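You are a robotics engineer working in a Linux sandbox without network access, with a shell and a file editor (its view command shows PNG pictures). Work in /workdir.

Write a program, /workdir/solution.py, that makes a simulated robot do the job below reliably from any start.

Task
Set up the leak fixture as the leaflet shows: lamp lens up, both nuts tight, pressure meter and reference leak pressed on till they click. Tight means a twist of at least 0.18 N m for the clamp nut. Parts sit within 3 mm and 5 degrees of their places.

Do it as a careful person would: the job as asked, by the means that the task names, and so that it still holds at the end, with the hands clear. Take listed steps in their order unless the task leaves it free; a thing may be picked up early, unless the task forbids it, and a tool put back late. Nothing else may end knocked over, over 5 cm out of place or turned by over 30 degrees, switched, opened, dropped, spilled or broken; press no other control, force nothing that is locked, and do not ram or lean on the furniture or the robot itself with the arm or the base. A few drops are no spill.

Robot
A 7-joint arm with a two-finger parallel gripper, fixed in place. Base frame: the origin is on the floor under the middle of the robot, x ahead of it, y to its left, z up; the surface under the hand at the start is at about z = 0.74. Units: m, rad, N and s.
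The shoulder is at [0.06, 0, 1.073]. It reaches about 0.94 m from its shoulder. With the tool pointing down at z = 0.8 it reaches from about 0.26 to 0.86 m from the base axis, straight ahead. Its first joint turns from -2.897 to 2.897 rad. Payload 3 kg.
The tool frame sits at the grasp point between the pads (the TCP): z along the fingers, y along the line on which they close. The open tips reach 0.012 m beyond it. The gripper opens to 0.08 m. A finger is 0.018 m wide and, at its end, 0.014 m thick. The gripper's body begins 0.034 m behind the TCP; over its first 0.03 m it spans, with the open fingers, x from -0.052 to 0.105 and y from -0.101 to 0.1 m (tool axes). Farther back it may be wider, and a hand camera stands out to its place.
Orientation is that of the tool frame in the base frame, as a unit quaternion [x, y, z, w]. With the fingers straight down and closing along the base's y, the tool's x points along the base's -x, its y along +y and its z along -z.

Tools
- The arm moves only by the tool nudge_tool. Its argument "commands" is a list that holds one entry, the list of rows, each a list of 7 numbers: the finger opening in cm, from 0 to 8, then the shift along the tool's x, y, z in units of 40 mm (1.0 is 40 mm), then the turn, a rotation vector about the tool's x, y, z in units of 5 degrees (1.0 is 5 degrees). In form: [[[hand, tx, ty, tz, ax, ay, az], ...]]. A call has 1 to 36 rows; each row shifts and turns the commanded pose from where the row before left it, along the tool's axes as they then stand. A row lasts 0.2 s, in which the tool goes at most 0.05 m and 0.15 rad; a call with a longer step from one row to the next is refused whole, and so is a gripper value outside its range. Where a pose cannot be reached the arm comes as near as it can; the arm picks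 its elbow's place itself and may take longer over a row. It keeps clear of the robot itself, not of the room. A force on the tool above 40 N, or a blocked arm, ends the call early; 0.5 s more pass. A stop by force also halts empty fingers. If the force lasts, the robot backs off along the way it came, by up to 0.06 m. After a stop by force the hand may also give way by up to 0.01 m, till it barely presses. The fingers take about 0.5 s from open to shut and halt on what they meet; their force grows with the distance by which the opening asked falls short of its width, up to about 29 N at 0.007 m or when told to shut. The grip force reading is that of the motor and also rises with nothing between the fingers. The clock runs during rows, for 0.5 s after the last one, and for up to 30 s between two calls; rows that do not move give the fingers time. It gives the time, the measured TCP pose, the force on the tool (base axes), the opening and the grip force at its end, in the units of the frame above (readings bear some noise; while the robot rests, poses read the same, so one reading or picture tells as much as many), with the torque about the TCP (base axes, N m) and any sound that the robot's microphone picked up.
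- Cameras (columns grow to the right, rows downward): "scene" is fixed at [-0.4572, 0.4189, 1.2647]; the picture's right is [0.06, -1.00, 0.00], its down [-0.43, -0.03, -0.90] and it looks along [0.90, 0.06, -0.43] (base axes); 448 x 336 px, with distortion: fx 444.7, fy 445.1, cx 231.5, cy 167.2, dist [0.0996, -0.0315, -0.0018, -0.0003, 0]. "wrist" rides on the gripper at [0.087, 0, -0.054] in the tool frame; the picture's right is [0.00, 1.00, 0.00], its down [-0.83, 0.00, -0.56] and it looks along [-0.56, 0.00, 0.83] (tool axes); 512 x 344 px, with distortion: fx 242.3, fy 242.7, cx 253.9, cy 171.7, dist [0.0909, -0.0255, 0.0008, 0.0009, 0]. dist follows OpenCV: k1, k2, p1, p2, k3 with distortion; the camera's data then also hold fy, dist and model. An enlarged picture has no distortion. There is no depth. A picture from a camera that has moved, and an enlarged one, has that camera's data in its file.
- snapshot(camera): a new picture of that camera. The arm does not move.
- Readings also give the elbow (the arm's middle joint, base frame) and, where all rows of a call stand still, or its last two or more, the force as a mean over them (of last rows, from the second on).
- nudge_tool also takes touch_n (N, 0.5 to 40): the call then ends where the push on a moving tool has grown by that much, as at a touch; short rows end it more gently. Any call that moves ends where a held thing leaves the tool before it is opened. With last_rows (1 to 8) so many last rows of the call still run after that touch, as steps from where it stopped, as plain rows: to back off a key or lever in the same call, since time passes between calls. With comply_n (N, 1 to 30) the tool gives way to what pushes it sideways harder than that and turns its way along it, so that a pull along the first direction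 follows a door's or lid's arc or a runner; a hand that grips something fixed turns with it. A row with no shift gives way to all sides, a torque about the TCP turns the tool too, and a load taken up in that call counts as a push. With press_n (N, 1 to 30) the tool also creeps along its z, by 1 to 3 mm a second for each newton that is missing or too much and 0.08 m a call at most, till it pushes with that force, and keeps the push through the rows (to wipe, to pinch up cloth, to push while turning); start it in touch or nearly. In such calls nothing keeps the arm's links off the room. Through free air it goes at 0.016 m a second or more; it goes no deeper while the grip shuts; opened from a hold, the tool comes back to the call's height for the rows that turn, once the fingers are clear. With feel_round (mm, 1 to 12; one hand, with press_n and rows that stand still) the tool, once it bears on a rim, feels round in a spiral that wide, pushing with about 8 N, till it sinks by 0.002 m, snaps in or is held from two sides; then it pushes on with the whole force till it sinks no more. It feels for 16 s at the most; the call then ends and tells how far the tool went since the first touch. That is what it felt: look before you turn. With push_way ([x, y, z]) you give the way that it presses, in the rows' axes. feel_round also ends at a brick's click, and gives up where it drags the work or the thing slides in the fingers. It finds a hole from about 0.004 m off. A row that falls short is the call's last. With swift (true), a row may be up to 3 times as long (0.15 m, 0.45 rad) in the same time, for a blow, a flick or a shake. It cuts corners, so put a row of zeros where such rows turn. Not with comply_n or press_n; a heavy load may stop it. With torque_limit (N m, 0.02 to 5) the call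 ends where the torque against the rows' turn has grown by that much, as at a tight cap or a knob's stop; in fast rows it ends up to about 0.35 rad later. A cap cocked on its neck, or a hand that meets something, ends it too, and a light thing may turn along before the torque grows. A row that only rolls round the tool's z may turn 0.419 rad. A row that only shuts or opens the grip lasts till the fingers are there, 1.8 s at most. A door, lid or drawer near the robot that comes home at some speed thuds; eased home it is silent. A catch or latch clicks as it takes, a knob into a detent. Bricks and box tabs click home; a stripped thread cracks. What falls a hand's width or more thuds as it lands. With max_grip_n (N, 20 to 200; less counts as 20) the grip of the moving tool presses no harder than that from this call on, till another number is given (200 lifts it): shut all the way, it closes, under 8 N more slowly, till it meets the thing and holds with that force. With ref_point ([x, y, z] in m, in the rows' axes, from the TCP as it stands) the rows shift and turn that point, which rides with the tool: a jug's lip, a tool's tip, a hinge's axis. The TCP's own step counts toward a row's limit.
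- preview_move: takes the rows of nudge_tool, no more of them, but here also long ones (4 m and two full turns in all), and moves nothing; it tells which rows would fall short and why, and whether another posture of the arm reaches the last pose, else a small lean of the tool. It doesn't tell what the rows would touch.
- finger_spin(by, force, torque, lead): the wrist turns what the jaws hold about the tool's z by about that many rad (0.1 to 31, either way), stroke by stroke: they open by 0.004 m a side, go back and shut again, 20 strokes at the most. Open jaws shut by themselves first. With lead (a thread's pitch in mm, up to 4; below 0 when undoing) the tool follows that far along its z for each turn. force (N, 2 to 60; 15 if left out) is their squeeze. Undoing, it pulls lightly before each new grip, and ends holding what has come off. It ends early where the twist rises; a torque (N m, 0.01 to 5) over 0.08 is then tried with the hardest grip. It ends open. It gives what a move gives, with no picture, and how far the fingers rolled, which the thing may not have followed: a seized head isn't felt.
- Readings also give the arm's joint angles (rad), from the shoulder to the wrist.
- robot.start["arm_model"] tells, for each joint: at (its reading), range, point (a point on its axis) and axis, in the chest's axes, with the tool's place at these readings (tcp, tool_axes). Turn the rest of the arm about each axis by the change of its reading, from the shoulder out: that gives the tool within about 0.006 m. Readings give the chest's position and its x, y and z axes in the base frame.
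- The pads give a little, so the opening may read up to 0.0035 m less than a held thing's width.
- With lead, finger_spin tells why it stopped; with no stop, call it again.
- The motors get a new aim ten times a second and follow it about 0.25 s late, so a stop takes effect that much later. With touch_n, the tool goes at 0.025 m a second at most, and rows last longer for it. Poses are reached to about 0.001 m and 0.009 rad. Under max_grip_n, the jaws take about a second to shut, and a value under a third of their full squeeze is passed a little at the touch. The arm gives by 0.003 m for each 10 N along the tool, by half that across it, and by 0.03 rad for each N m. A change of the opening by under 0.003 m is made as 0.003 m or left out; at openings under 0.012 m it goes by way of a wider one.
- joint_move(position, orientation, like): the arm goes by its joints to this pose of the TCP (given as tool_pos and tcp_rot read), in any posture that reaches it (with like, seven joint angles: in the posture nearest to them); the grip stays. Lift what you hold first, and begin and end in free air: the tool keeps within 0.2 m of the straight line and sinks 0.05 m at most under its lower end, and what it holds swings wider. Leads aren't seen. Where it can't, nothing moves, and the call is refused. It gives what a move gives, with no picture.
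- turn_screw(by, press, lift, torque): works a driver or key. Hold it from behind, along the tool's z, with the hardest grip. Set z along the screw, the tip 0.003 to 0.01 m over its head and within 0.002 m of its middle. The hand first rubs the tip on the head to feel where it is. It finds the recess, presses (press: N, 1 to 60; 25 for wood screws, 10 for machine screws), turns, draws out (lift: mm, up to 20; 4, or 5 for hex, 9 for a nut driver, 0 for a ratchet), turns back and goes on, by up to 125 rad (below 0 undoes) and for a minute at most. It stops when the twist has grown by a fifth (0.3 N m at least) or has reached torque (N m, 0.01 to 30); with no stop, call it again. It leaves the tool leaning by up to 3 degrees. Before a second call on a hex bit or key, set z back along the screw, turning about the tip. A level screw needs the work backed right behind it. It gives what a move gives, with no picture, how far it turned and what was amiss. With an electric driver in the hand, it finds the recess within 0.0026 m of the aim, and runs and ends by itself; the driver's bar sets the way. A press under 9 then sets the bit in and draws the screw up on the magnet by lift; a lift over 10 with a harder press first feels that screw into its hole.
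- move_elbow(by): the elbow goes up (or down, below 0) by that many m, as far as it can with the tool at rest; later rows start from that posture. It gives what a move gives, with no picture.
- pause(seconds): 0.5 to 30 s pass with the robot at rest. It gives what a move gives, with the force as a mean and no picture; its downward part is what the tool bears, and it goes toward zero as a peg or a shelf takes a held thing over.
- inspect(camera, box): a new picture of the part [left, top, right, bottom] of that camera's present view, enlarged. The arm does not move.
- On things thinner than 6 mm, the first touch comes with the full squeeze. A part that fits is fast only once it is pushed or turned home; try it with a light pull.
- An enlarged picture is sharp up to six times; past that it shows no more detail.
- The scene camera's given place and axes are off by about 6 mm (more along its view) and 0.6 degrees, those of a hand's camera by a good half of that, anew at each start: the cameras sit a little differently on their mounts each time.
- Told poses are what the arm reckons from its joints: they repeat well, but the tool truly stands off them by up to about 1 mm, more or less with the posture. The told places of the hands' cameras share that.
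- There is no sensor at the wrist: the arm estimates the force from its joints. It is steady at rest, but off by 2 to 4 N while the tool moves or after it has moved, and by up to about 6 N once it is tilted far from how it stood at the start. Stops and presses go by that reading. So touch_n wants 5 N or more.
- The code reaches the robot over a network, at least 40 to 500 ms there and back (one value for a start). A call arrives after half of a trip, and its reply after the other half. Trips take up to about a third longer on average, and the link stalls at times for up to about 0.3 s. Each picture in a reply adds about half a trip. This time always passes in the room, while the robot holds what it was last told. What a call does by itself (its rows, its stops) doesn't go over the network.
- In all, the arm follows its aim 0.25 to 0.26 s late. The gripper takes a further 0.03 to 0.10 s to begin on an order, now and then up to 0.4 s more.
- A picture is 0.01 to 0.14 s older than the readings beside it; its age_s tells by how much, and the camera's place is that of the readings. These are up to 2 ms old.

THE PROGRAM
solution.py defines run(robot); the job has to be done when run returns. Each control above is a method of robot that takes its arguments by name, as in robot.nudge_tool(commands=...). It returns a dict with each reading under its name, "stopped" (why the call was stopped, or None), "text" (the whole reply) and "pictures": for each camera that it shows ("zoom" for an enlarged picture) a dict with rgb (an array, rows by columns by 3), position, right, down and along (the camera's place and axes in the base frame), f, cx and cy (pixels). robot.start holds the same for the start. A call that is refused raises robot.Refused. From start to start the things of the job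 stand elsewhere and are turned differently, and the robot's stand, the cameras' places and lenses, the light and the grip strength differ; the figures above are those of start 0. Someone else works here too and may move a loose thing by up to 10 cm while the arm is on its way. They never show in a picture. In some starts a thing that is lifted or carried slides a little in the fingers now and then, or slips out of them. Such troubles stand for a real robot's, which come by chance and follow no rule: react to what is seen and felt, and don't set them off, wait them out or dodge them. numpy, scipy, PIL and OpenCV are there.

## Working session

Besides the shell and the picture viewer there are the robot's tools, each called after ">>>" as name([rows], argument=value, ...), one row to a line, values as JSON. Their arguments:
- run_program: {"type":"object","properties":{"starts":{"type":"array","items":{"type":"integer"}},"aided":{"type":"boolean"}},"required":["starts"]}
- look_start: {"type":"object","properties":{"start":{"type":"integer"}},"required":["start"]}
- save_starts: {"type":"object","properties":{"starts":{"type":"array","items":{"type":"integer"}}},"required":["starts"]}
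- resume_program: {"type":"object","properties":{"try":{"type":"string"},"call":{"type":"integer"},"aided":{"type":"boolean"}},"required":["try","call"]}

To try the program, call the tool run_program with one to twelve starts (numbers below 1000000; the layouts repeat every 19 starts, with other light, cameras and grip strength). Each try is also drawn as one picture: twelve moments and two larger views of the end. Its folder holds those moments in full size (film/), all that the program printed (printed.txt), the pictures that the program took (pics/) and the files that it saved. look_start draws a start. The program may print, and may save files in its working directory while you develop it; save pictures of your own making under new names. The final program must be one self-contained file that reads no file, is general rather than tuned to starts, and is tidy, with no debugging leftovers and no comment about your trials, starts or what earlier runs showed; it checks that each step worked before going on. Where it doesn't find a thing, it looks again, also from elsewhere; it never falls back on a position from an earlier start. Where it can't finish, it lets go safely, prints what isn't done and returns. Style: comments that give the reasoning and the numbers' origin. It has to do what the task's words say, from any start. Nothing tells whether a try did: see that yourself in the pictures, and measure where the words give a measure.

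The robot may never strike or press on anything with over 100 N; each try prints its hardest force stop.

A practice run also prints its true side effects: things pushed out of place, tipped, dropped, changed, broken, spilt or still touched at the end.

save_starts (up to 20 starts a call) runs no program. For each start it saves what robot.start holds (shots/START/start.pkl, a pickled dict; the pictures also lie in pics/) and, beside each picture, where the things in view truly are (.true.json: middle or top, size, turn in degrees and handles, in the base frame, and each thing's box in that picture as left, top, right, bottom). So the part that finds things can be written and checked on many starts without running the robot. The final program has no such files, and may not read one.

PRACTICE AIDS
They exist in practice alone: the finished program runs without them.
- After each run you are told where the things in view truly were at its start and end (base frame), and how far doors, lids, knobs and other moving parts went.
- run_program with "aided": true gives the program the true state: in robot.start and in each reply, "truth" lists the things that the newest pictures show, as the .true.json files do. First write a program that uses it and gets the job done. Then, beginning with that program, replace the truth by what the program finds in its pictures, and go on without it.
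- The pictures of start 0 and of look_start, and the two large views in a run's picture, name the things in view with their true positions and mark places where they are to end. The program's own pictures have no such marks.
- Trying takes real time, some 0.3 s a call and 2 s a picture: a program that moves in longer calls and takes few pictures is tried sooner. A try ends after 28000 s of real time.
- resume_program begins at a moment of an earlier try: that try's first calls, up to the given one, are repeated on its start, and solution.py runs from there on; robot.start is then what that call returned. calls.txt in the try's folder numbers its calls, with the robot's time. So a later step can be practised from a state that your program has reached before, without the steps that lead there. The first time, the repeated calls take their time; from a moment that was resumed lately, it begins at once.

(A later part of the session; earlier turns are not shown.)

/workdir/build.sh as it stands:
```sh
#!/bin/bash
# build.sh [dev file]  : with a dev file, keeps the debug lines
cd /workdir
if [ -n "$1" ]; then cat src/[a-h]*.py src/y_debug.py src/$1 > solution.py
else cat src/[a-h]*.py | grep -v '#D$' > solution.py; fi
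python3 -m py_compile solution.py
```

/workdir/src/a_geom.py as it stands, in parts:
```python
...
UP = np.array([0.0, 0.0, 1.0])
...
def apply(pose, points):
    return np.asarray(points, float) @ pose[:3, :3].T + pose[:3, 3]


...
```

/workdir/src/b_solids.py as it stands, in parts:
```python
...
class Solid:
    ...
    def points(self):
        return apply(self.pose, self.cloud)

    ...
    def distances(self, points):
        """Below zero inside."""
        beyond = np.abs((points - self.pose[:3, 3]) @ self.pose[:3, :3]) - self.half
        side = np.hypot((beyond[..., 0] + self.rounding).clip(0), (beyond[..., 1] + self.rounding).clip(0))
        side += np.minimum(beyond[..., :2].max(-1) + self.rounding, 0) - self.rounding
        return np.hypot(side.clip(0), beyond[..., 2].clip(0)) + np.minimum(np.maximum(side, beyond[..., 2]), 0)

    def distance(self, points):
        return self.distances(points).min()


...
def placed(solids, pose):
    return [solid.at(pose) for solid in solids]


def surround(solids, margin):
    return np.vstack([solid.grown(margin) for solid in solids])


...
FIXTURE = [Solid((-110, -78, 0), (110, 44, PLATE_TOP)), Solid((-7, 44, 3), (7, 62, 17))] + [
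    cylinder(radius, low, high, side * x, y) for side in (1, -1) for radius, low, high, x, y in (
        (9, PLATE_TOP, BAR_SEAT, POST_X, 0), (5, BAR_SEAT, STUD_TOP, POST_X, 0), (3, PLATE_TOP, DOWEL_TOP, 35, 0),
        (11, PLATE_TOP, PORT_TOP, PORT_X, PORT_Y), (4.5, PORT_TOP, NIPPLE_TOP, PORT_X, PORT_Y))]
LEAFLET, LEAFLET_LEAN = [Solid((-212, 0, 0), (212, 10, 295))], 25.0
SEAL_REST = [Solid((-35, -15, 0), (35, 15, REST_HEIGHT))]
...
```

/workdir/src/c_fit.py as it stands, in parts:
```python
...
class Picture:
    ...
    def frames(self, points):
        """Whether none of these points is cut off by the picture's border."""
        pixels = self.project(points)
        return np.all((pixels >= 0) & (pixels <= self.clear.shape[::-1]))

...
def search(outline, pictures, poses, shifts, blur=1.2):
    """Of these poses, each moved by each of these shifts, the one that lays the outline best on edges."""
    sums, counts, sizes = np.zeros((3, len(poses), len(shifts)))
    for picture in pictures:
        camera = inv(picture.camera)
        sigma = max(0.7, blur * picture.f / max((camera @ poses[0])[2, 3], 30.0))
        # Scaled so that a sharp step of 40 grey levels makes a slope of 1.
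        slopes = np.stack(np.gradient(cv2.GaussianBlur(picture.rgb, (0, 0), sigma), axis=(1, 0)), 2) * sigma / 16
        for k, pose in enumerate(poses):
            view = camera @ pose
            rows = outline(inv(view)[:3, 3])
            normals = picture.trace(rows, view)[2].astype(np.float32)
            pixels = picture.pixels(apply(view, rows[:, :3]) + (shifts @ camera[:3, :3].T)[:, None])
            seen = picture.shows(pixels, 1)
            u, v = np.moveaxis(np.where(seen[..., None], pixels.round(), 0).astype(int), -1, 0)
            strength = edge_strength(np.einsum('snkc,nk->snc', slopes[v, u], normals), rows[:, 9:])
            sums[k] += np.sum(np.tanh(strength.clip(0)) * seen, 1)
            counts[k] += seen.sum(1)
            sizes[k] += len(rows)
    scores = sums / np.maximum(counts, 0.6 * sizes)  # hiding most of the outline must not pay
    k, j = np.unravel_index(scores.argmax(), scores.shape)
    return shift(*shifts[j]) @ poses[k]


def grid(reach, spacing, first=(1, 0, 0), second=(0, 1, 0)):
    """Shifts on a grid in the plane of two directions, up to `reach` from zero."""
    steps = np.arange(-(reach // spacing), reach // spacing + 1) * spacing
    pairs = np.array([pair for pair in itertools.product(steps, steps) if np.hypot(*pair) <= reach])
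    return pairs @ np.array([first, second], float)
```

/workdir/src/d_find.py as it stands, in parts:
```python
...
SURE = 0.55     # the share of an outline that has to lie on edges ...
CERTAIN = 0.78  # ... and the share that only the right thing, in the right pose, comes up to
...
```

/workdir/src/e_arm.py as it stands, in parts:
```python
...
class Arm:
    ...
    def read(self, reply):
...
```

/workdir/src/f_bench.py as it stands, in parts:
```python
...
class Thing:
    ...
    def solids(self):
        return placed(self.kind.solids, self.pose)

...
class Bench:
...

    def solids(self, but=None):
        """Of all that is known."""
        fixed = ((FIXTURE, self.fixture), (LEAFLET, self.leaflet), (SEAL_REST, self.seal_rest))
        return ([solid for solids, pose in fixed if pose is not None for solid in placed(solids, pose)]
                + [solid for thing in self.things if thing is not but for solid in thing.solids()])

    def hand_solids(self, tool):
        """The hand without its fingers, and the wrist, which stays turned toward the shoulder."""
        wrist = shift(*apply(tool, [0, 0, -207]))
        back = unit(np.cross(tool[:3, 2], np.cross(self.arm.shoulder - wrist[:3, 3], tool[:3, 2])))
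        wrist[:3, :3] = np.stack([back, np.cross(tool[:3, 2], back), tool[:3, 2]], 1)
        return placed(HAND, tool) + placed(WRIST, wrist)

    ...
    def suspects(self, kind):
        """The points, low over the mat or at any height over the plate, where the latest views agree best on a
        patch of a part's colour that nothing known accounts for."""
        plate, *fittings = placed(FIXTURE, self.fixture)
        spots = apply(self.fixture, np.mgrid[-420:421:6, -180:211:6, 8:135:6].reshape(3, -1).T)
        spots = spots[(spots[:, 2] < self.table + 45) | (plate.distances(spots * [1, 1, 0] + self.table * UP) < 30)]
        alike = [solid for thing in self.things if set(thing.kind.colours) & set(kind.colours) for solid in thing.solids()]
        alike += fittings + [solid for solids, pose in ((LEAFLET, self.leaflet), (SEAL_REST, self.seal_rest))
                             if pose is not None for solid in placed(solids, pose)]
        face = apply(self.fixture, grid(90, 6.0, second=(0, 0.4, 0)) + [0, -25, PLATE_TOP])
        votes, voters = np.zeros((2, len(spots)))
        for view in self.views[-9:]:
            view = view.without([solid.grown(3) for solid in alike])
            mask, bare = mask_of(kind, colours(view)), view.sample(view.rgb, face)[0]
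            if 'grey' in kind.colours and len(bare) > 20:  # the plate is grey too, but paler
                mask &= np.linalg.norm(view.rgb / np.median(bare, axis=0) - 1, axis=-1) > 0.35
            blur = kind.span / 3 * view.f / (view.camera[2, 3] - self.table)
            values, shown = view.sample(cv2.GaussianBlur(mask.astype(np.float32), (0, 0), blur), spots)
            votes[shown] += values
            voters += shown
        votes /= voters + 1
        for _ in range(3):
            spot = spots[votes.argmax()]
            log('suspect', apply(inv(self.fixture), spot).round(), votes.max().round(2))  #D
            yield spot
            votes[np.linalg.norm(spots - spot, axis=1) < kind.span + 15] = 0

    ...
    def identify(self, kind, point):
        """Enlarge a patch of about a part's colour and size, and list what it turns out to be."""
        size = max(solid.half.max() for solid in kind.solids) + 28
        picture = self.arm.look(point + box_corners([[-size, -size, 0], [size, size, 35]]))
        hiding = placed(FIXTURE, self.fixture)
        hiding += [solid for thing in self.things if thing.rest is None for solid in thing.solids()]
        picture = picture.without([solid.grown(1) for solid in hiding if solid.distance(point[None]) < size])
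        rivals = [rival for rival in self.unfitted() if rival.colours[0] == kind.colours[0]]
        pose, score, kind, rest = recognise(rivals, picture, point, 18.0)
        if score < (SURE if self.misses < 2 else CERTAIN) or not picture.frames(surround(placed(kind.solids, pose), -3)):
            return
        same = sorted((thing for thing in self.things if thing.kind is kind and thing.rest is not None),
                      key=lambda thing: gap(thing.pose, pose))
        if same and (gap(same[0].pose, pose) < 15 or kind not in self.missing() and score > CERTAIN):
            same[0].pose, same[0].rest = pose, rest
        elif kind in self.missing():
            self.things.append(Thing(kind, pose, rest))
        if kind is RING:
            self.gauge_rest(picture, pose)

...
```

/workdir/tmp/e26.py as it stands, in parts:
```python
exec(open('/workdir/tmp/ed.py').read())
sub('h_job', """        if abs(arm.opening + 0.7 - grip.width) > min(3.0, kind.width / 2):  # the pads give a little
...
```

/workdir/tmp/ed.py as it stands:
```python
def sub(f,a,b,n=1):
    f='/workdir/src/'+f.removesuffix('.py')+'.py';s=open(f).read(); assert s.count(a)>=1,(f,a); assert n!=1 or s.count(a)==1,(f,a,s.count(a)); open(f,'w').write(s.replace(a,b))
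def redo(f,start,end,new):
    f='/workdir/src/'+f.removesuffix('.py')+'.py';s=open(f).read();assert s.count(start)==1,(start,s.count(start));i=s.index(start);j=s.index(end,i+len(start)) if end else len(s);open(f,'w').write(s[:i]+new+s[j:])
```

```bash
cd /workdir && cat src/h_job.py src/h_run.py
```

```text
# ---------------------------------------------------------------------------
# Taking parts and putting them in place.
# ---------------------------------------------------------------------------

HOVER = 60.0  # from this far above its grip, the camera sees a part whole, clear of the fingers
CLICKING = (METER, LEAK)
TIGHT = 0.3   # N m: well over the 0.18 asked for, and under the 0.45 at which the fingers slip


class Hands:
    def __init__(self, bench):
        self.bench, self.arm, self.planner = bench, bench.arm, Planner(bench)
        self.thing = self.hold = None  # what is in the fingers, and its pose in the tool frame
        self.rest = None               # how that lay on the mat
        self.visited = None            # the last place to which a part was carried

    def install(self, place):
        """Fit the part that belongs in a place. False if it only had to be laid ready for that."""
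        return self.has_settled(place) or self.fetch(place) and self.put_in(place)

    def is_holding(self):
        return self.thing is not None and self.arm.opening > self.thing.kind.width / 3

    def recover(self, place):
        """Get the hand empty and into the clear."""
        if self.is_holding():
            return self.lay_aside(place)
        if self.thing is not None:
            self.thing.pose = self.arm.pose @ self.hold
            self.bench.forget(self.thing)
            self.thing = self.hold = None
        self.arm.move(raised(self.arm.pose, 50), 12.0)

    def withdraw(self):
        """End with an empty hand, well above the work. What is still held is lowered till it rests."""
        arm, bench = self.arm, self.bench
        if self.is_holding():
            arm.move(raised(arm.pose, bench.table - arm.pose[2, 3]), 4.0, touch_n=6)
            self.let_go()
        arm.move(raised(arm.pose, 50), 12.0)
        arm.jaws = 80.0
        bench.travel(bench.station(arm.outward(arm.pose[:3, 3]), 420))

    # -- taking

    def fetch(self, place):
        """Take a part for a place. Where it lies badly for that, lay it elsewhere instead and return False."""
        things = self.bench.loose(place.kind)
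        for goal in (place, None):
            plans = [(*self.planner.grip(thing, goal), thing) for thing in things]
            grip, _, thing = min(plans, key=lambda plan: plan[1])
            if grip is not None:
                dbg('plan', thing.kind.name, goal is not None, grip.family, grip.skew, round(_), 'r', round(self.arm.radius(thing.middle())))  #D
                self.take(thing, grip)
                if goal is None:
                    self.lay_aside(place)
                return goal is not None
        self.draw_near(things[0])
        return False

    def draw_near(self, thing):
        """No grip suits the part: press the shut fingertips on its top and draw it over the mat."""
        arm, bench = self.arm, self.bench
        tool, way = self.planner.draw(thing)
        arm.jaws, planned = 0.0, thing.pose
        bench.travel(raised(tool, HOVER))
        bench.note(arm.look())
        if not bench.gauge(thing) or gap(thing.pose, planned) > 10:
            raise Trouble('it is not where it was')
        arm.move(raised(thing.pose @ inv(planned) @ tool, 6), 12.0)
        arm.press(8, 6)
        snap('drag0')  #D
        arm.nudge([shift(*part * way) @ arm.aim for part in np.linspace(0, 1, 21)[1:]], press_n=8,
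                  push_way=(-UP @ arm.aim[:3, :3]).tolist())
        snap('drag1')  #D
        dbg('drawn', way.round(), arm.force, arm.joints[3], (tool[:3,3]-planned[:3,3]).round(), tail())  #D
        arm.aim = arm.pose
        arm.move(raised(arm.pose, HOVER), 12.0)
        thing.pose = shift(*way) @ thing.pose
        bench.gauge(thing)

    def take(self, thing, grip):
        """Measure a part from just above its grip, shut the jaws on it, and lift it a little."""
        arm, bench, kind = self.arm, self.bench, thing.kind
        planned, before, arm.jaws = thing.waist(), thing.pose, grip.opening
        self.planner.tried.append(grip.tool)
        bench.travel(raised(grip.tool, HOVER))
        bench.note(arm.look())
        if not bench.gauge(thing):
            raise Trouble('it is not where it was')
        change = thing.waist() @ inv(planned)
        tool = change @ grip.tool
        error = six_of(inv(grip.tool) @ tool)  # from afar a part is known to some 5 mm; more means another plan
        if (np.linalg.norm(error[:3]) > 15 or np.linalg.norm(error[3:]) > 12
                or tilt_of(inv(change @ before) @ thing.pose) > 6
                or bench.room(tool, thing.width(), grip.opening, thing, 6.0 * (kind is RING)) < 4):
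            raise Trouble('it has to be taken another way')
        closed = change @ grip.tool @ grip.hold  # where it will be once the jaws have shut
        if kind is RING:
            self.straddle(tool, grip.drag, closed)
        else:
            self.descend(tool, thing)
        self.thing, self.rest, thing.rest = thing, thing.rest, None
        self.hold = inv(arm.pose) @ (closed if grip.skew or kind is RING else thing.pose)
        arm.clicked = False
        arm.set_jaws(0, max_grip_n=20 if kind is RING else 200)  # the least and the most that can be asked for
        dbg('closed', round(arm.opening, 1), arm.reply['grip_force'], arm.force)  #D
        excess = arm.opening + 0.7 - grip.width  # the pads give a little; what leans on something may not come square
        if abs(excess) > kind.width / 2 or not -3 < excess < (10 if self.rest is None else 3):
            thing.rest, self.thing = self.rest, None
            arm.set_jaws(grip.opening)
            raise Trouble('the fingers did not shut on it')
        arm.move(raised(arm.aim, 12), 6.0)
        if not self.gauge_hold():
            raise Trouble('it sits badly in the fingers')

    def descend(self, tool, thing):
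        """Come down round a part, and centre on it by a last look."""
        arm = self.arm
        arm.move(raised(tool, 26), 16.0)
        if not arm.move(tool, 4.0, touch_n=8) and arm.pose[2, 3] > tool[2, 3] + 2.5:
            raise Trouble('the fingers met something')
        picture = arm.look(surround(thing.solids(), 8))
        outline = unhidden(thing.kind.outline, thing.pose, self.bench.solids(but=thing))
        pose, score = fit(outline, [picture], thing.pose, [2, 2, 0.5, 0, 0, 2])
        log('close', (pose - thing.pose)[:3, 3].round(2), six_of(inv(tool) @ arm.pose).round(2), round(score, 2))  #D
        if score > SURE:
            error = (tool - arm.pose + pose - thing.pose)[:3, 3]
            thing.pose = pose
            if abs(error @ tool[:3, 0]) > 1.5 or abs(error[2]) > 1.2:
                arm.move(shift(*error) @ arm.aim)
        elif score < SURE / 2 and thing.rest is not None:  # on the fixture, a nut may hide it
            raise Trouble('it is not between the fingers')

    def straddle(self, tool, drag, ring):
        """Get a finger on each side of the ring's wall, draw that aside, and go deeper if there is room."""
        arm = self.arm
        start, normal = shift(*-drag) @ tool, ring[:3, 2]
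        above = max(0.0, 1.5 - lowest(placed(fingers(13, 13), inv(ring) @ tool)))  # the tips pass over the rest
        arm.move(shift(*(above + 8) * normal) @ start, 12.0)
        arm.line_up(shift(*(above + 8) * normal) @ start, [1.5, 1.5, 1.0], 2)
        arm.move(shift(*-8 * normal) @ arm.aim, 2.0, touch_n=6)
        if np.any(drag):  # a little too far and back: a finger that rubs down the wall tips the ring
            arm.move(shift(*drag + 2 * unit(drag)) @ arm.aim, 4.0)
            arm.move(shift(*-2 * unit(drag)) @ arm.aim, 2.0)
        arm.move(shift(*-above * normal) @ arm.aim, 1.5, touch_n=6)

    def gauge_hold(self):
        """Measure how the part sits in the fingers, where it may have slid and swung. False if that isn't clear."""
        arm, kind = self.arm, self.thing.kind
        picture = arm.look(surround(placed(kind.solids, arm.pose @ self.hold), 10))
        self.thing.pose = guess = arm.pose @ self.hold
        pads = arm.pose @ shift(z=PAD)
        outline, best = unhidden(kind.outline, guess, self.bench.solids(but=self.thing)), SURE
        for swings, reach in (((0,), 1.5), (range(-20, 21, 4), 9.0), (range(-20, 21, 5), 17.0)):
            spins = range(-10, 10, 2) if kind in (NEST, NUT) else (0,)
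            poses = [pads @ turn(y=swing) @ inv(pads) @ guess @ turn(z=spin) for swing in swings for spin in spins]
            pose = search(outline, [picture], poses, grid(reach, reach / 9, pads[:3, 0], pads[:3, 2]), reach / 12)
            about = shift(*pose[:3, 3]) @ turn(*six_of(pads)[3:]) if kind is RING else pads
            pose, score = fit(outline, [picture], pose, [2, 2, 2, 2, 3, 2], 3.0, about)
            log('hold', (inv(arm.pose) @ pose)[:3, 3].round(2), six_of(inv(pads) @ pose @ inv(guess) @ pads).round(2), round(score, 2), round(arm.opening, 1))  #D
            if score > best:
                best, self.thing.pose, self.hold = score, pose, inv(arm.pose) @ pose
            if best > CERTAIN:
                break
        dbg('hold', round(best, 2), six_of(inv(pads) @ self.thing.pose @ inv(guess) @ pads).round(1)) if best < CERTAIN or np.abs(six_of(inv(pads) @ self.thing.pose @ inv(guess) @ pads)).max() > 2.5 else 0  #D
        return best > SURE

    # -- putting

    def carry(self, pose):
        """Bring the held part to a pose. False if it isn't clear there how it sits in the fingers."""
        self.bench.travel(pose @ inv(self.hold), placed(self.thing.kind.solids, self.hold), self.thing, 24.0)
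        return self.gauge_hold()

    def let_go(self):
        """Open by 5 mm a side, which the plans have left room for, and rise clear."""
        arm, thing = self.arm, self.thing
        arm.unload()
        thing.pose = arm.pose @ self.hold
        self.thing = self.hold = None
        arm.set_jaws(max(thing.kind.width, arm.opening) + 10)
        across = arm.pose[:3, 1]
        arm.move(shift(*45 * unit(UP - across[2] * across)) @ arm.aim, 12.0)  # upward, but along the pads

    def lay_aside(self, place):
        """Set the held part down on the mat as it lay. If it had tumbled, or has swung too far in the fingers
        for that, turn it as far as the hand can, and let it fall the rest of the way."""
        arm, bench, thing = self.arm, self.bench, self.thing
        rest = UPRIGHT if self.rest is None or thing.kind is RING else self.rest
        tumbled = thing.kind is not LEAK and tilt_of(rest) > 20
        pose = None if tumbled else self.planner.spare_spot(thing, self.hold, rest, place)
        falls = pose is None
        if falls:
            rest = nearest_rest(thing.kind, self.hold, 0.0 if tumbled else tilt_of(rest))
            pose = self.planner.spare_spot(thing, self.hold, rest, place)
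        if pose is None:
            raise Failure(f'there is no room to set the {thing.kind.name} down')
        dbg('aside', round(tilt_of(rest)), 'falls' * falls)  #D
        self.carry(raised(pose, FLOOR))
        bench.note(arm.look())
        if clearance(placed(thing.kind.solids, pose), bench.solids(but=thing), 20.0) < 20:
            raise Trouble('something has come in the way')
        arm.move(raised(pose, 9) @ inv(self.hold), 12.0)
        arm.move(raised(pose, -4) @ inv(self.hold), 2.0, touch_n=6)
        self.let_go()
        thing.pose, thing.rest = pose, rest
        if falls:  # so it has to be looked for afresh
            bench.forget(thing)
        else:
            bench.gauge(thing)

    def put_in(self, place):
        """Carry the held part over its place, measure both again there, fit it, and see that it sits right."""
        bench, thing, self.visited = self.bench, self.thing, place
        for _ in range(3):
            yaw = self.planner.delivery(thing, self.hold, place)[0]
            if yaw is None or not self.carry(raised(bench.seat(place) @ turn(z=yaw), place.lead + 14)):
                raise Trouble('it sits badly in the fingers')
            bench.gauge_fixture()
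            home = bench.seat(place) @ turn(z=yaw)
            if self.hook(place, home) if thing.kind is RING else self.insert(place, home):
                break
        else:
            raise Trouble('it does not go home')
        self.let_go()
        if not self.check(thing, place, yaw):
            raise Trouble('it does not sit right')
        return True

    def has_settled(self, place):
        """A part that went missing at its place, or sat askew there, may yet have slid home."""
        arm, bench, kind = self.arm, self.bench, place.kind
        astray = [thing for thing in bench.things if thing.kind is kind and thing.rest is None and not thing.place]
        if place is not self.visited or kind in CLICKING or not (astray or kind in bench.missing()):
            return False
        seat = bench.seat(place)
        if not astray:
            astray.append(Thing(kind, seat, None))
            bench.things += astray
        arm.jaws = 60.0
        bench.travel(raised(seat, kind.waist + 65) @ hand(90))
        return self.check(astray[0], place, 0.0)

    def line_up(self, pose, tolerance, tries):
        """Bring the held part to a pose, to within a level tolerance."""
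        tool = pose @ inv(self.hold)
        self.arm.move(tool, 6.0)
        self.arm.line_up(tool, [tolerance, tolerance, 2.0], tries)

    def insert(self, place, home):
        """Press the part along its guides, whose tapers lead it in from 1.5 to 2.5 mm off. True if it got home."""
        arm, clicks = self.arm, place.kind in CLICKING
        self.line_up(raised(home, place.lead + 2), 0.7, 4)
        log('free', arm.force)  #D
        arm.press(9 if place.kind in (NUT, LAMP) else 12, place.lead + 2)  # the force reads up to 4 to 6 N wrong
        self.gauge_hold()
        entered = self.thing.pose[2, 3] < home[2, 3] + (place.lead / 2 if clicks else place.play + 3.5)
        dbg('in', self.report(home), arm.force)  #D
        for newtons in (24, 30) if clicks and entered else ():  # the couplings click at 15 to 20 N
            if not arm.clicked:
                arm.press(newtons, 0)
                dbg('pressed', arm.force, arm.clicked)  #D
        return entered and (arm.clicked or not clicks)

    def hook(self, place, home):
        """The inner finger can't pass the collar's rim. So dip the ring's far side over the collar, come down till
        that finger touches the rim, draw the far side snug, and let the ring fall the rest of the way."""
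        arm, tilted = self.arm, home @ hooked(self.hold)
        self.line_up(raised(tilted, place.lead + 6.5), 0.7, 5)
        arm.move(raised(arm.aim, -9), 1.5, touch_n=6)
        outward = heading(bearing(apply(arm.pose, [0, 0, PAD]) - home[:3, 3]))
        arm.move(shift(*2.7 * outward + 0.5 * UP) @ arm.pose, 1.0)
        self.gauge_hold()  #D
        dbg('hook', round(tilt_of(tilted), 1), self.report(home))  #D
        return True

    def check(self, thing, place, yaw):
        """Measure a part that has been let go. It counts as fitted if it sits well within what the task allows."""
        home = self.bench.fixture @ place.seat @ turn(z=yaw)
        picture = self.arm.look(surround(placed(thing.kind.solids, home), 15))
        guesses = [home, thing.pose]
        if thing.kind is RING:  # it may hang with one side on the collar's rim
            hanging = [home @ turn(z=way) @ shift(x=-26, z=place.lead) @ turn(y=tilt) @ shift(x=27)
                       for way in range(0, 360, 20) for tilt in (0, 5, 10, 15)]
            guesses.append(search(ring_outline, [picture], hanging, grid(4, 1.0)))
        thing.pose, score = self.bench.refit(thing, picture, guesses)
        dbg('PLACED', thing.kind.name, self.report(home, thing), round(score, 2))  #D
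        error = (inv(home) @ thing.pose)[:3, 3]
        if thing.kind is NUT:  # it sinks till its thread bites
            error[2] /= 2
        if thing.kind in CLICKING and (score < SURE or np.linalg.norm(error) < 5):
            thing.pose, thing.place = home, place  # its click has told that more surely than a picture can
        elif score < SURE:
            self.bench.forget(thing)
        elif np.linalg.norm(error) < 2.4 and tilt_of(inv(home) @ thing.pose) < 4:
            thing.place = place
        return thing.place is place

    def report(self, home, thing=None):  #D
        pose = (thing or self.thing).pose  #D
        facing = turn(z=self.arm.split(self.arm.pose)[6])  #D
        return np.r_[(pose - home)[:3, 3] @ facing[:3, :3], six_of(inv(facing) @ pose @ inv(home) @ facing)[3:]].round(1)  #D

    # -- screwing

    def tighten(self, place):
        """Run a nut down with the fingers and tighten it. True if it then bears on the bar."""
        arm, bench = self.arm, self.bench
        nut = next(thing for thing in bench.things if thing.place is place)
        stud = np.r_[place.seat[:2, 3], BAR_SEAT + 15.2]  # the nut's foot when it bears on the bar

        def grip():  # the pads on the teeth, the tips 6.5 mm over the nut's foot
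            return shift(*apply(bench.fixture, stud)[:2], nut.pose[2, 3] + 19.5) @ hand(arm.outward(nut.middle()))

        arm.jaws = 42.0
        bench.travel(raised(grip(), 32))
        bench.gauge_fixture()
        for _ in range(6):  # the thread takes six turns, a call about three
            arm.move(grip(), 5.0 if arm.pose[2, 3] > grip()[2, 3] + 10 else 16.0)
            arm.line_up(grip(), [0.7, 0.7, 1.5], 3)
            rolled, tight = arm.spin(TIGHT)
            nut.pose = raised(nut.pose, -rolled / (2 * np.pi) * THREAD)
            pose, score = bench.refit(nut, arm.look(surround(nut.solids(), 8)), [nut.pose])
            nut.pose = pose if score > SURE else nut.pose
            height = nut.pose[2, 3] - apply(bench.fixture, stud)[2]
            dbg('spun', rolled, tight, round(height, 1), round(score, 2), tail())  #D
            if tight:
                break
        arm.move(raised(arm.aim, 40), 12.0)
        return tight and height < 1.5


# ---------------------------------------------------------------------------
# The job.
# ---------------------------------------------------------------------------

TRIES = 15  # for a step; drawing a part near, each go at righting it and each slip take one


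def steps_of(hands):
    """The leaflet's steps in their order: a name, the place it concerns, and a function that tells if it worked."""
    steps = [('find the base plate and the parts', None, hands.bench.explore)]
    for place in PLACES:
        steps.append((f'fit the {place.name}', place, partial(hands.install, place)))
        if place is NUT_PLACES[-1]:  # the second nut settles the bar, so the first is gone over again
            steps += [(f'{verb} the {nut.name}', nut, partial(hands.tighten, nut))
                      for verb, nut in zip(('tighten', 'tighten', 'retighten'), NUT_PLACES * 2)]
    return steps


def persist(hands, name, place, action):
    """Do a step, starting it over whenever something goes wrong."""
    troubled = False
    for _ in range(TRIES):
        try:
            if troubled:
                hands.recover(place)
            troubled = False
            if action():
                return
        except (Trouble, hands.arm.robot.Refused) as trouble:
            print(f'{name}: {trouble}')
            dbg('TROUBLE', trouble)  #D
            troubled = True
    raise Failure(f'{TRIES} tries came to nothing')


def run(robot):
    hands = Hands(Bench(Arm(robot)))
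    steps = steps_of(hands)
    try:
        while steps:
            persist(hands, *steps[0])
            steps.pop(0)
        print('The fixture is set up.')
    except Failure as failure:
        print(f'Stopped: {failure}. Not done: {"; ".join(name for name, _, _ in steps)}.')
    for _ in range(3):
        try:
            return hands.withdraw()
        except (Trouble, robot.Refused) as trouble:
            print(f'withdraw: {trouble}')
```

```bash
cd /workdir && cp -r src src_old10 && cat tmp/ed.py && cat tmp/sum.sh && cat src/z_drop5.py && tail -25 runs/077_start15/dbg.txt | cut -c1-200
```

```text
def sub(f,a,b,n=1):
    f='/workdir/src/'+f.removesuffix('.py')+'.py';s=open(f).read(); assert s.count(a)>=1,(f,a); assert n!=1 or s.count(a)==1,(f,a,s.count(a)); open(f,'w').write(s.replace(a,b))
def redo(f,start,end,new):
    f='/workdir/src/'+f.removesuffix('.py')+'.py';s=open(f).read();assert s.count(start)==1,(start,s.count(start));i=s.index(start);j=s.index(end,i+len(start)) if end else len(s);open(f,'w').write(s[:i]+new+s[j:])
#!/bin/bash
# sum.sh RUN
for d in /workdir/runs/$1_start*; do echo "$(basename $d) tight:$(grep -c 'spun.*True' $d/dbg.txt) snap:$(grep -cE 'heard.*(snap|click)' $d/log.txt) thud:$(grep -c 'thud' $d/log.txt) elbow:$(grep -c ' elbow ' $d/dbg.txt)/$(grep -c 'reposed' $d/dbg.txt) aside:$(grep ' aside ' $d/dbg.txt | awk '{printf "%s,",$NF}') drawn:$(grep -c drawn $d/dbg.txt) ins:$(grep -cE ' (in|hook) ' $d/dbg.txt) minfix:$(grep ' fixture ' $d/dbg.txt | awk '{print $NF}' | sort -n | head -2 | tr '\n' ' ')minplaced:$(grep PLACED $d/dbg.txt | awk '{print $NF}' | sort -n | head -2| tr '\n' ' ')mingauge:$(grep ' gauge ' $d/dbg.txt | awk '{print $NF}' | sort -n | head -2| tr '\n' ' ')"; done


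SPIN=False
def run(robot):
    r=Counter(robot);hands=Hands(Bench(Arm(r)));bench,arm,P=hands.bench,hands.arm,hands.planner
    seed=int(abs(robot.start['pictures']['wrist']['f'])*1000);rng=np.random.default_rng(seed)
    chosen=set(range(9));state={}
    real,follow=Hands.put_in,Arm.follow
    def keep(name):
        p=arm.look();FITS.append(dict(p=dict(p.__dict__,rgb=p.rgb.astype(np.uint8)),outline=None,name=name,pose=None,score=0,clock=arm.reply['clock']))
    def put_in(self,place):
        k=PLACES.index(place)
        state['go']=k in chosen;chosen.discard(k)
        try: return real(self,place)
        finally: state['go']=False
    def follow2(self,path,pace,**o):
        if not(state.get('go') and pace==24.0): return follow(self,path,pace,**o)
        state['go']=False
        along = np.r_[0, np.cumsum(lengths(np.diff(path, axis=0)))]
        count = int(1.3 * along[-1] / pace) + 1
        even = np.arange(1, count + 1) / count
        marks = along[-1] * (even - 0.3 * np.sin(2 * np.pi * even) / (2 * np.pi))
        poses = [joined(row) for row in np.transpose([np.interp(marks, along, column) for column in path.T])]
        n=max(2,int(count*rng.uniform(0.15,0.9)));poses=poses[:n+2]
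        if len(poses)>36: self.nudge(poses[:-30]);poses=poses[-30:]
        rows,last=[],self.aim;wide=self.opening+8
        for i,pose in enumerate(poses):
            rows.append([(wide if i>=len(poses)-2 else 0)/10,*(six_of(inv(last)@pose)/[40,40,40,5,5,5]).tolist()]);last=pose
        self.read(r.nudge_tool(commands=[rows]));self.jaws=wide;self.read(r.pause(seconds=1));self.aim=self.pose
        dbg('DROP',hands.thing.kind.name,n,count,apply(inv(bench.fixture),(self.pose@hands.hold)[:3,3]).round())
        self.opening=0;raise Trouble('dropped for practice')
    Hands.put_in=put_in;Arm.follow=follow2
    try:
        for s in steps_of(hands):
            try: persist(hands,*s)
            except Failure as f:
                print('FAILURE',s[0],f);dbg('FAILURE',s[0],f)
                hands.withdraw();arm.jaws=80.
                bench.travel(bench.station(arm.outward(bench.fixture[:3,3]),arm.radius(bench.fixture[:3,3])-110,330));keep('fail')
                if s[1].kind not in (NUT,METER,LEAK): break
    finally: dump()
import builtins
def print(*a,**k):
    if 'file' in k or 'FAILURE' in a: builtins.print(*a,**k)
 501.9 TROUBLE it is not between the fingers
 504.2 plan lamp False (0, 0, 0, 0) 0 201 r 750
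 513.1 gauge lamp [   2.   -12.    32.3    0.  -180.    -0. ] 0.0
 513.1 TROUBLE it is not where it was
 519.3 elbow [ 0.494  0.81   0.112  1.255 -0.089  1.084 -2.875]
 525.4 PLACED lamp [ 0.5  0.6 -0.6  0.3 -0.   0. ] 0.17
 549.9 elbow [ 0.276  0.286 -0.08   1.452  0.021  1.614 -0.014]
 581.2 elbow [ 0.984  0.058  0.513  1.766 -0.021  1.534  0.023]
 592.4 rummage lamp [101.  42.  20.] 0 0.8
 592.4 plan lamp True (0, 0, 0, 0) 0 7 r 733
 600.3 gauge lamp [ 0.6  0.1  0.1  0.1 -0.1 -0. ] 1.0
 606.8 closed 41.2 36.2 [-0.3  0.   0.5]
 612.4 fixture [-0.01 -0.25  0.44 -0.08 -0.04  0.01] 0.95
 618.5 in [-0.5  0.5  1.3 -0.   0.2  0.2] [-2.5 -1.7  9.4]
 623.1 PLACED lamp [-1.2  0.6  0.1 -0.2 -0.1 -0. ] 1.0
 623.1 plan bell True (0, 0, 0, 0) 0 6 r 694
 629.4 gauge bell [ 2.6  7.4 -0.3  0.   0.   0. ] 0.92
 636.2 closed 57.2 36.4 [-0.3  0.6 -0.9]
 644.8 DROP bell 15 24 [-69.  -5. 132.]
 644.8 TROUBLE dropped for practice
 648.6 PLACED bell [-2.5  0.5  0.5  0.5 -0.6 -0. ] 0.43
 705.1 rummage bell [94. 22. -2.] 50 0.52
 718.8 rummage bell [-85. -68.  -0.] 57 0.5
 734.4 rummage bell [ 85. -70. -10.] 66 0.46
 734.4 FAILURE fit the bell the bell was not found
```

```bash
cd /workdir && tail -14 runs/077_start10/dbg.txt | cut -c1-200; cat tmp/fails.py; python3 tmp/fails.py 077
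```

```text
 140.6 closed 40.9 40.9 [-0.2  0.4  0.7]
 146.4 fixture [ 0.45 -0.63 -0.07 -0.04 -0.09  0.07] 0.93
 152.1 in [-0.1  0.8  1.4  0.   0.4 -0. ] [-2.3  0.7  7.7]
 155.8 PLACED lamp [-0.3 -0.   0.6  0.1  0.1 -0. ] 1.0
 155.8 plan bell True (0, 0, 0, 0) 0 6 r 553
 159.8 gauge bell [ 1.4  0.9 -0.7  0.   0.   0. ] 0.93
 165.2 closed 57.0 40.7 [0.2 1.1 1. ]
 171.9 DROP bell 12 19 [-31. -20. 130.]
 171.9 TROUBLE dropped for practice
 175.5 PLACED bell [-1.  -0.7 -0.5 -0.1 -1.2 -0. ] 0.39
 184.9 elbow [ 0.663  0.321  0.548  1.457 -0.147  1.614  0.105]
 213.3 elbow [ 0.806  0.058  0.623  1.773 -0.028  1.527  0.03 ]
 222.6 rummage bell [-38.  -6.  -3.] 96 0.58
 222.6 FAILURE fit the bell the bell is out of reach
import sys,glob,pickle,cv2,numpy as np
from PIL import Image, ImageDraw
ims=[]
for f in sorted(glob.glob(f'runs/{sys.argv[1]}_start*/log.pkl')):
    for F in pickle.load(open(f,'rb'))['fits']:
        if F.get('name')=='fail':
            im=Image.fromarray(F['p']['rgb']);w,h=im.size
            im=im.crop((int(w*.18),int(h*.15),int(w*.82),int(h*.85))).resize((426,313),Image.LANCZOS);ImageDraw.Draw(im).text((3,3),f.split('/')[1],fill='yellow');ims.append(im)
S=Image.new('RGB',(1278,313*-(-len(ims)//3)))
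for k,im in enumerate(ims): S.paste(im,(k%3*426,k//3*313))
S.save('tmp/a.png')
```

View /workdir/tmp/a.png

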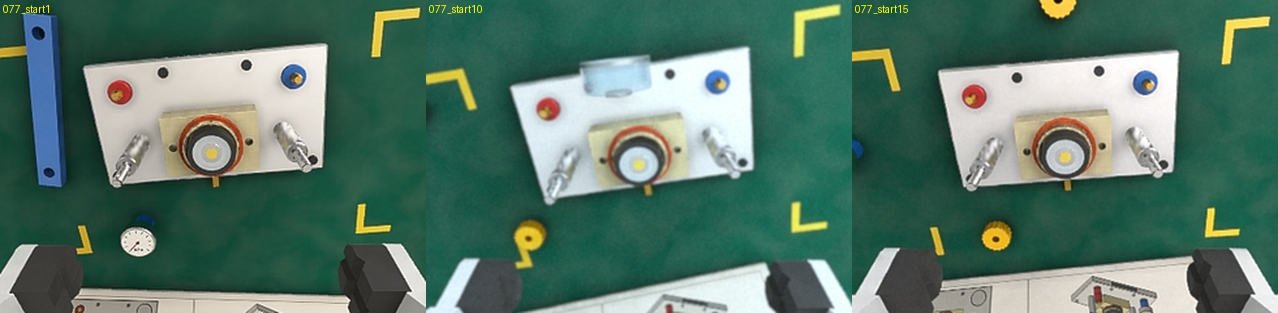

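```bash
cd /workdir && for r in 047 052 061 065 067 068 069; do cat runs/${r}_start*/printed.txt; done | grep -v '^ *[0-9]' | sed 's/ on the [a-z]* side//' | sort | uniq -c | sort -rn | head -40; grep suspect runs/077_start10/log.txt | tail -3
```

```text
     79 The fixture is set up.
     12 fit the reference leak: it slipped out of the fingers
     11 fit the pressure meter: it slipped out of the fingers
      9 fit the nut: it slipped out of the fingers
      9 fit the nest: it slipped out of the fingers
      6 fit the nest: it is not where it was
      4 fit the seal ring: the fingers did not shut on it
      4 fit the nest: it is not between the fingers
      4 fit the bar: it slipped out of the fingers
      3 fit the seal ring: it does not sit right
      3 fit the pressure meter: it is not where it was
      2 fit the seal ring: it has to be taken another way
      2 fit the reference leak: it sits badly in the fingers
      2 fit the reference leak: it is not where it was
      2 fit the lamp: it slipped out of the fingers
      2 fit the bell: it slipped out of the fingers
      2 fit the bar: it is not where it was
      1 fit the seal ring: it slipped out of the fingers
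      1 fit the seal ring: it is not where it was
      1 fit the reference leak: the arm was stopped on its way
      1 fit the reference leak: it has to be taken another way
      1 fit the nut: it sits badly in the fingers
      1 fit the nut: it is not where it was
      1 fit the nut: it is not between the fingers
      1 fit the nut: it has to be taken another way
      1 fit the lamp: it sits badly in the fingers
      1 fit the lamp: it has to be taken another way
      1 fit the lamp: it does not sit right
      1 fit the bell: it is not where it was
      1 Stopped: there is no room to set the reference leak down. Not done: fit the reference leak.
      1 Stopped: the seal ring was not found. Not done: fit the seal ring; fit the lamp; fit the bell; fit the bar; fit the nut; fit the nut on the red side; tighten the nut on the blue side; tighten the nut on the red side; retighten the nut on the blue side; fit the pressure meter; fit the reference leak.
      1 Stopped: the reference leak is out of reach. Not done: fit the reference leak.
      1 Stopped: the pressure meter was not found. Not done: fit the pressure meter; fit the reference leak.
      1 Stopped: the nest was not found. Not done: fit the nest; fit the seal ring; fit the lamp; fit the bell; fit the bar; fit the nut; fit the nut on the red side; tighten the nut on the blue side; tighten the nut on the red side; retighten the nut on the blue side; fit the pressure meter; fit the reference leak.
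 210.6 suspect [-72.  -6.   8.] 0.43
```

```bash
cd /workdir && cat src/y_debug.py; cat src/z_full.py; ls tmp/*.py | tr '\n' ' '; ls runs/*/cp_rum.pkl
```

```text
import pickle, time
_ARM=[];RUMMAGED=[]
def dbg(*a):
    with open('dbg.txt','a') as f: print('%6.1f'%(_ARM[0].reply['clock'] if _ARM else 0),*a,file=f)
    log(*a)
def log(*a):
    with open('log.txt','a') as f: print('%6.1f'%(_ARM[0].reply['clock'] if _ARM else 0),*a,file=f)
np.set_printoptions(suppress=True,linewidth=200)
_init=Arm.__init__
def _init2(self,robot):
    _init(self,robot);_ARM[:]=[self]
Arm.__init__=_init2
_fit=fit;FITS=[]
def fit(outline,pictures,pose,*a,**k):
    r=_fit(outline,pictures,pose,*a,**k)
    if outline is not leaflet_outline and len(pictures)==1:
        p=pictures[0]
        FITS.append(dict(p=dict(p.__dict__,rgb=p.rgb.astype(np.uint8)),outline=outline.__name__ if outline.__name__!='seen' else [c.cell_contents.__name__ for c in outline.__closure__ if callable(c.cell_contents)][0],start=pose,pose=r[0],score=r[1],clock=_ARM[0].reply['clock'],args=a))
    return r
def dump(**k):
    pickle.dump(dict(fits=FITS,**k),open('log.pkl','wb'))
    if RUMMAGED: checkpoint('rum',RUMMAGED)
def snap(name,box=((-45,-60,-10),(45,60,45))):
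    arm=_ARM[0];p=arm.look(apply(arm.pose,box_corners(box)) if box else None)
    FITS.append(dict(p=dict(p.__dict__,rgb=p.rgb.astype(np.uint8)),outline=None,name=name,pose=None,score=0,clock=arm.reply['clock']))
def scene(name,size=90):
    arm=_ARM[0];d=arm.scene;c=apply(inv(camera_pose(d)),arm.pose[:3,3]);u=c[:2]/c[2]*d['f']+[d['cx'],d['cy']]
    u=np.clip(u,[size/2,size*3/8],[448-size/2,336-size*3/8]);h=np.array([size/2,size*3/8])
    p=Picture(arm.robot.inspect(camera='scene',box=np.r_[u-h,u+h].round().astype(int).tolist())['pictures']['zoom'])
    FITS.append(dict(p=dict(p.__dict__,rgb=p.rgb.astype(np.uint8)),outline=None,name=name,pose=None,score=0,clock=arm.reply['clock']))
def tail(reply=None):
    t=(reply or _ARM[0].reply)['text'].split('chest axes')[-1].split('\n',1)
    return ' | '.join(l for l in t[1].split('\n') if not l.startswith('stops so far')) if len(t)>1 else ''
class Counter:
    def __init__(s,robot,n=0): s._r=robot;s.n=n;s.start=robot.start;s.Refused=robot.Refused
    def __getattr__(s,name):
        f=getattr(s._r,name)
        def call(**k):
            s.n+=1
            r=f(**k)
            if name!='inspect': log('#%d'%s.n,name,{a:b for a,b in k.items() if a!='commands'},len(k['commands'][0]) if 'commands' in k else '','->',r.get('clock'),r.get('opening'),r.get('grip_force'),r.get('force'),r.get('torque'),'Q',*np.round(r.get('joint angles',[0]*7),2),'EQ',tail(r))
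            return r
        return call
class _P(pickle.Pickler):
    def persistent_id(s,o):
        if isinstance(o,Counter): return ('robot',0)
        if isinstance(o,Kind): return ('kind',KINDS.index(o))
        if isinstance(o,Place): return ('place',PLACES.index(o))
        if isinstance(o,type) and globals().get(o.__name__) is o and o.__module__==__name__: return ('class',o.__name__)
def checkpoint(name,obj):
    n=_ARM[0].robot.n
    with open(f'cp_{name}.pkl','wb') as f: _P(f).dump((n,obj))
    log('CHECKPOINT',name,n)
def restore(robot,path):
    r=Counter(robot)
    class U(pickle.Unpickler):
        def persistent_load(s,p): return {'robot':lambda k:r,'kind':lambda k:KINDS[k],'place':lambda k:PLACES[k],'class':lambda k:globals()[k]}[p[0]](p[1])
    r.n,obj=U(open('/workdir/runs/'+path,'rb')).load()
    _ARM[:]=[obj[0][0].arm if isinstance(obj,list) else obj.arm]
    return obj
_persist=persist
SPIN=True
def persist(hands,name,place,action):
    names=[s[0] for s in steps_of(hands)]
    if 'tighten' in name and not SPIN: return
    checkpoint(str(names.index(name)),hands)
    _persist(hands,name,place,action)
def steps(hands,first,last=99):
    try:
        for s in steps_of(hands)[first:last]: persist(hands,*s)
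    except Failure as f: print('FAILURE',f)
_run=run


def run(robot):
    try: _run(Counter(robot))
    finally: dump()
tmp/c1.py tmp/c2.py tmp/c3.py tmp/c4.py tmp/c5.py tmp/cal_t.py tmp/cal_t2.py tmp/d1.py tmp/d18.py tmp/d2.py tmp/drops.py tmp/e1.py tmp/e10.py tmp/e11.py tmp/e12.py tmp/e13.py tmp/e14.py tmp/e15.py tmp/e16.py tmp/e17.py tmp/e18.py tmp/e19.py tmp/e2.py tmp/e20.py tmp/e21.py tmp/e22.py tmp/e23.py tmp/e24.py tmp/e25.py tmp/e26.py tmp/e3.py tmp/e4.py tmp/e5.py tmp/e6.py tmp/e7.py tmp/e8.py tmp/e9.py tmp/ed.py tmp/fails.py tmp/h1.py tmp/ls.py tmp/m7.py tmp/m8.py tmp/mc.py tmp/mc2.py tmp/mfar.py tmp/mfar2.py tmp/mkset.py tmp/multi.py tmp/n1.py tmp/n2.py tmp/n3.py tmp/n4.py tmp/n5.py tmp/pick.py tmp/plans.py tmp/r12.py tmp/r12b.py tmp/r12c.py tmp/refit.py tmp/s1.py tmp/sheet.py tmp/slips.py tmp/t.py tmp/tumb.py tmp/tumb2.py tmp/tumb3.py tmp/z.py tmp/z_ring.py tmp/z_seq.py runs/072_start5/cp_rum.pkl
runs/073_start8/cp_rum.pkl
runs/074_start9/cp_rum.pkl
runs/075_start7/cp_rum.pkl
runs/076_start2/cp_rum.pkl
runs/077_start1/cp_rum.pkl
runs/077_start10/cp_rum.pkl
runs/077_start11/cp_rum.pkl
runs/077_start15/cp_rum.pkl
runs/077_start3/cp_rum.pkl
runs/077_start5/cp_rum.pkl
```

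```bash
cd /workdir && cat tmp/multi.py; cat > tmp/e27.py <<'EOF'
exec(open('/workdir/tmp/ed.py').read())
sub('c_fit',"scores = sums / np.maximum(counts, 0.6 * sizes)  # hiding","scores = sums / np.maximum(counts, 0.6 * sizes + 1)  # hiding")
redo('f_bench',"        spots = spots[(spots[:, 2] < self.table + 45)","        face = apply(self.fixture, grid(90",
'''        over_plate = plate.distances(spots * [1, 1, 0] + self.table * UP) < 30
        spots = spots[(over_plate | (spots[:, 2] < self.table + 45)) & (plate.distances(spots) > 0)]
        unlike = [thing for thing in self.things if not set(thing.kind.colours) & set(kind.colours)]
        alike = self.solids(*unlike)[1:]
''')
sub('f_bench','''    def solids(self, but=None):
        """Of all that is known."""''','''    def solids(self, *but):
        """Of all that is known, but for some things."""''')
sub('f_bench',"if thing is not but for solid","if thing not in but for solid")
EOF
grep -n "solids(but" src/[a-h]*.py | wc -l
```

```text
# multi.py scale ncols RUN:i RUN:i ...
exec(open('/workdir/off.py').read())
k=float(sys.argv[1]);nc=int(sys.argv[2]);ims=[];C={}
for a in sys.argv[3:]:
    r,i=a.split(':')
    if r not in C: C={r:pickle.load(open(f'/workdir/runs/{r}/log.pkl','rb'))['fits']}
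    f=C[r][int(i)];im=overlay(unpack(f['p']),globals()[f['outline']] if f['outline'] else None,f['pose'],k)
    cv2.putText(im,f"{a} {f['score']:.2f}",(3,14),0,.45,(255,255,0));ims.append(im)
h=max(i.shape[0] for i in ims);w=max(i.shape[1] for i in ims);nr=-(-len(ims)//nc);o=np.zeros((nr*h,nc*w,3),np.uint8)
for j,i in enumerate(ims): o[j//nc*h:j//nc*h+i.shape[0],j%nc*w:j%nc*w+i.shape[1]]=i
cv2.imwrite('/workdir/tmp/a.png',o[...,::-1])
12
```

```bash
cd /workdir && cat > tmp/e27.py <<'EOF'
exec(open('/workdir/tmp/ed.py').read())
sub('c_fit',"scores = sums / np.maximum(counts, 0.6 * sizes)  # hiding","scores = sums / np.maximum(counts, 0.6 * sizes + 1)  # hiding")
redo('f_bench',"        plate, *fittings = placed(FIXTURE, self.fixture)\n","        face = apply(self.fixture, grid(90",
'''        plate, *alike = self.fixed_solids()
        for thing in self.things:
            alike += thing.solids() if set(thing.kind.colours) & set(kind.colours) else []
        spots = apply(self.fixture, np.mgrid[-420:421:6, -180:211:6, 8:135:6].reshape(3, -1).T)
        over_plate = plate.distances(spots * [1, 1, 0] + self.table * UP) < 30
        spots = spots[(over_plate | (spots[:, 2] < self.table + 45)) & (plate.distances(spots) > 0)]
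''')
redo('f_bench',"    def solids(self, but=None):\n","    def hand_solids",
'''    def fixed_solids(self):
        fixed = ((FIXTURE, self.fixture), (LEAFLET, self.leaflet), (SEAL_REST, self.seal_rest))
        return [solid for solids, pose in fixed if pose is not None for solid in placed(solids, pose)]

    def solids(self, but=None):
        """Of all that is known."""
        return self.fixed_solids() + [solid for thing in self.things if thing is not but for solid in thing.solids()]

''')
sub('f_bench','''            if score > SURE:
                return self.things.append(Thing(kind, pose, None))
''','''            points = surround(placed(kind.solids, pose), 0)
            is_sunk = min(points[:, 2].min() - self.table, self.fixed_solids()[0].distance(points)) < -5
            if score > SURE and not is_sunk:
                return self.things.append(Thing(kind, pose, None))
''')
sub('f_bench','''        if score < (SURE if self.misses < 2 else CERTAIN) or not picture.frames(surround(placed(kind.solids, pose), -3)):
''','''        needed = SURE if self.misses < 2 else CERTAIN  # a likeness may have misled
        if score < needed or not picture.frames(surround(placed(kind.solids, pose), -3)):
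''')
EOF
python3 tmp/e27.py && ./build.sh z_full.py && cat off.py | head -30; cat tmp/h1.py | head -30
```

```text
import pickle,glob,sys
for f in ['a_geom','b_shapes','b_solids','c_fit','d_find','e_arm','f_bench','g_plan']: exec(open(f'/workdir/src/{f}.py').read())
from lib import tile,save
np.set_printoptions(suppress=True,linewidth=200)
def unpack(d):
    p=Picture.__new__(Picture);p.__dict__.update(d);p.rgb=p.rgb.astype(np.float32);return p
def overlay(p,outline,pose,k=1.5,im=None):
    if im is None:
        im=p.rgb.copy();im[p.clear==0]*=.75;im=cv2.resize(im.astype(np.uint8),None,fx=k,fy=k,interpolation=cv2.INTER_CUBIC)
    e=p.edges(outline,inv(p.camera)@pose,.6) if outline else None
    if e:
        _,px,n,off,hit,sc=e
        for u,o,h in zip(px,off,hit): cv2.circle(im,tuple(np.round((u+.5)*k-.5).astype(int).tolist()),1,(0,255,0) if h and abs(o)<max(1,.35*sc) else (255,0,255),-1)
    return im
def survey_log(st):
    L=pickle.load(open(glob.glob(f'/workdir/runs/01[01]_start{st}/log.pkl')[0],'rb'))
    L['survey']=[unpack(d) for d in L['survey']];L['first']=unpack(L['first']);return L
import json
def truth_of(st):
    T={}
    for f in glob.glob(f'/workdir/shots/{st%19}/pics/*.true.json'):
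        for t in json.load(open(f))['things']: T[(t['name'],tuple(t['centre']))]=t
    for t in survey_log(st%19)['truth']: T[(t['name'],tuple(t['centre']))]=t
    return list(T.values())
def tpose(t):
    return shift(1000*t['centre'][0],1000*t['centre'][1],740+(13.4 if t['name']=='seal ring' else 0))@turn(z=t['yaw'])
def dbg(*a): pass
def log(*a): pass
NAMES={'nylon nest':NEST,'seal ring':RING,'deck lamp':LAMP,'test bell':BELL,'clamp bar':BAR,'clamp nut':NUT,'pressure meter':METER,'reference leak':LEAK}
def true_bench(st):
exec(open('/workdir/off.py').read())
import time
for run,i in (('056_start69',93),('056_start69',90),('056_start50',96),('056_start31',None),('056_start9',None)):
    L=pickle.load(open(f'/workdir/runs/{run}/log.pkl','rb'))['fits']
    if i is None: i=[k for k,f in enumerate(L) if f['outline']=='ring_outline' and f['score']<.3 and f['clock']>80][0]
    f=L[i];p=unpack(f['p']);home=f['start'];t=time.time()
    hanging = [home @ turn(z=way) @ shift(x=-26, z=11.6) @ turn(y=tilt) @ shift(x=27) for way in range(0, 360, 20) for tilt in (0, 4, 8, 12)]
    g=search(ring_outline,[p],hanging,grid(4,1.0))
    ol=unhidden(ring_outline,home,placed(NEST.solids,raised(home,-NEST_DECK)))
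    pose,s=fit(ol,[p],g,[2,2,3,2,2,2]);print(run,i,six_of(inv(home)@g).round(1)[:3],tilt_of(g),six_of(inv(home)@pose).round(1)[:3],round(tilt_of(pose),1),round(s,2),time.time()-t)
```

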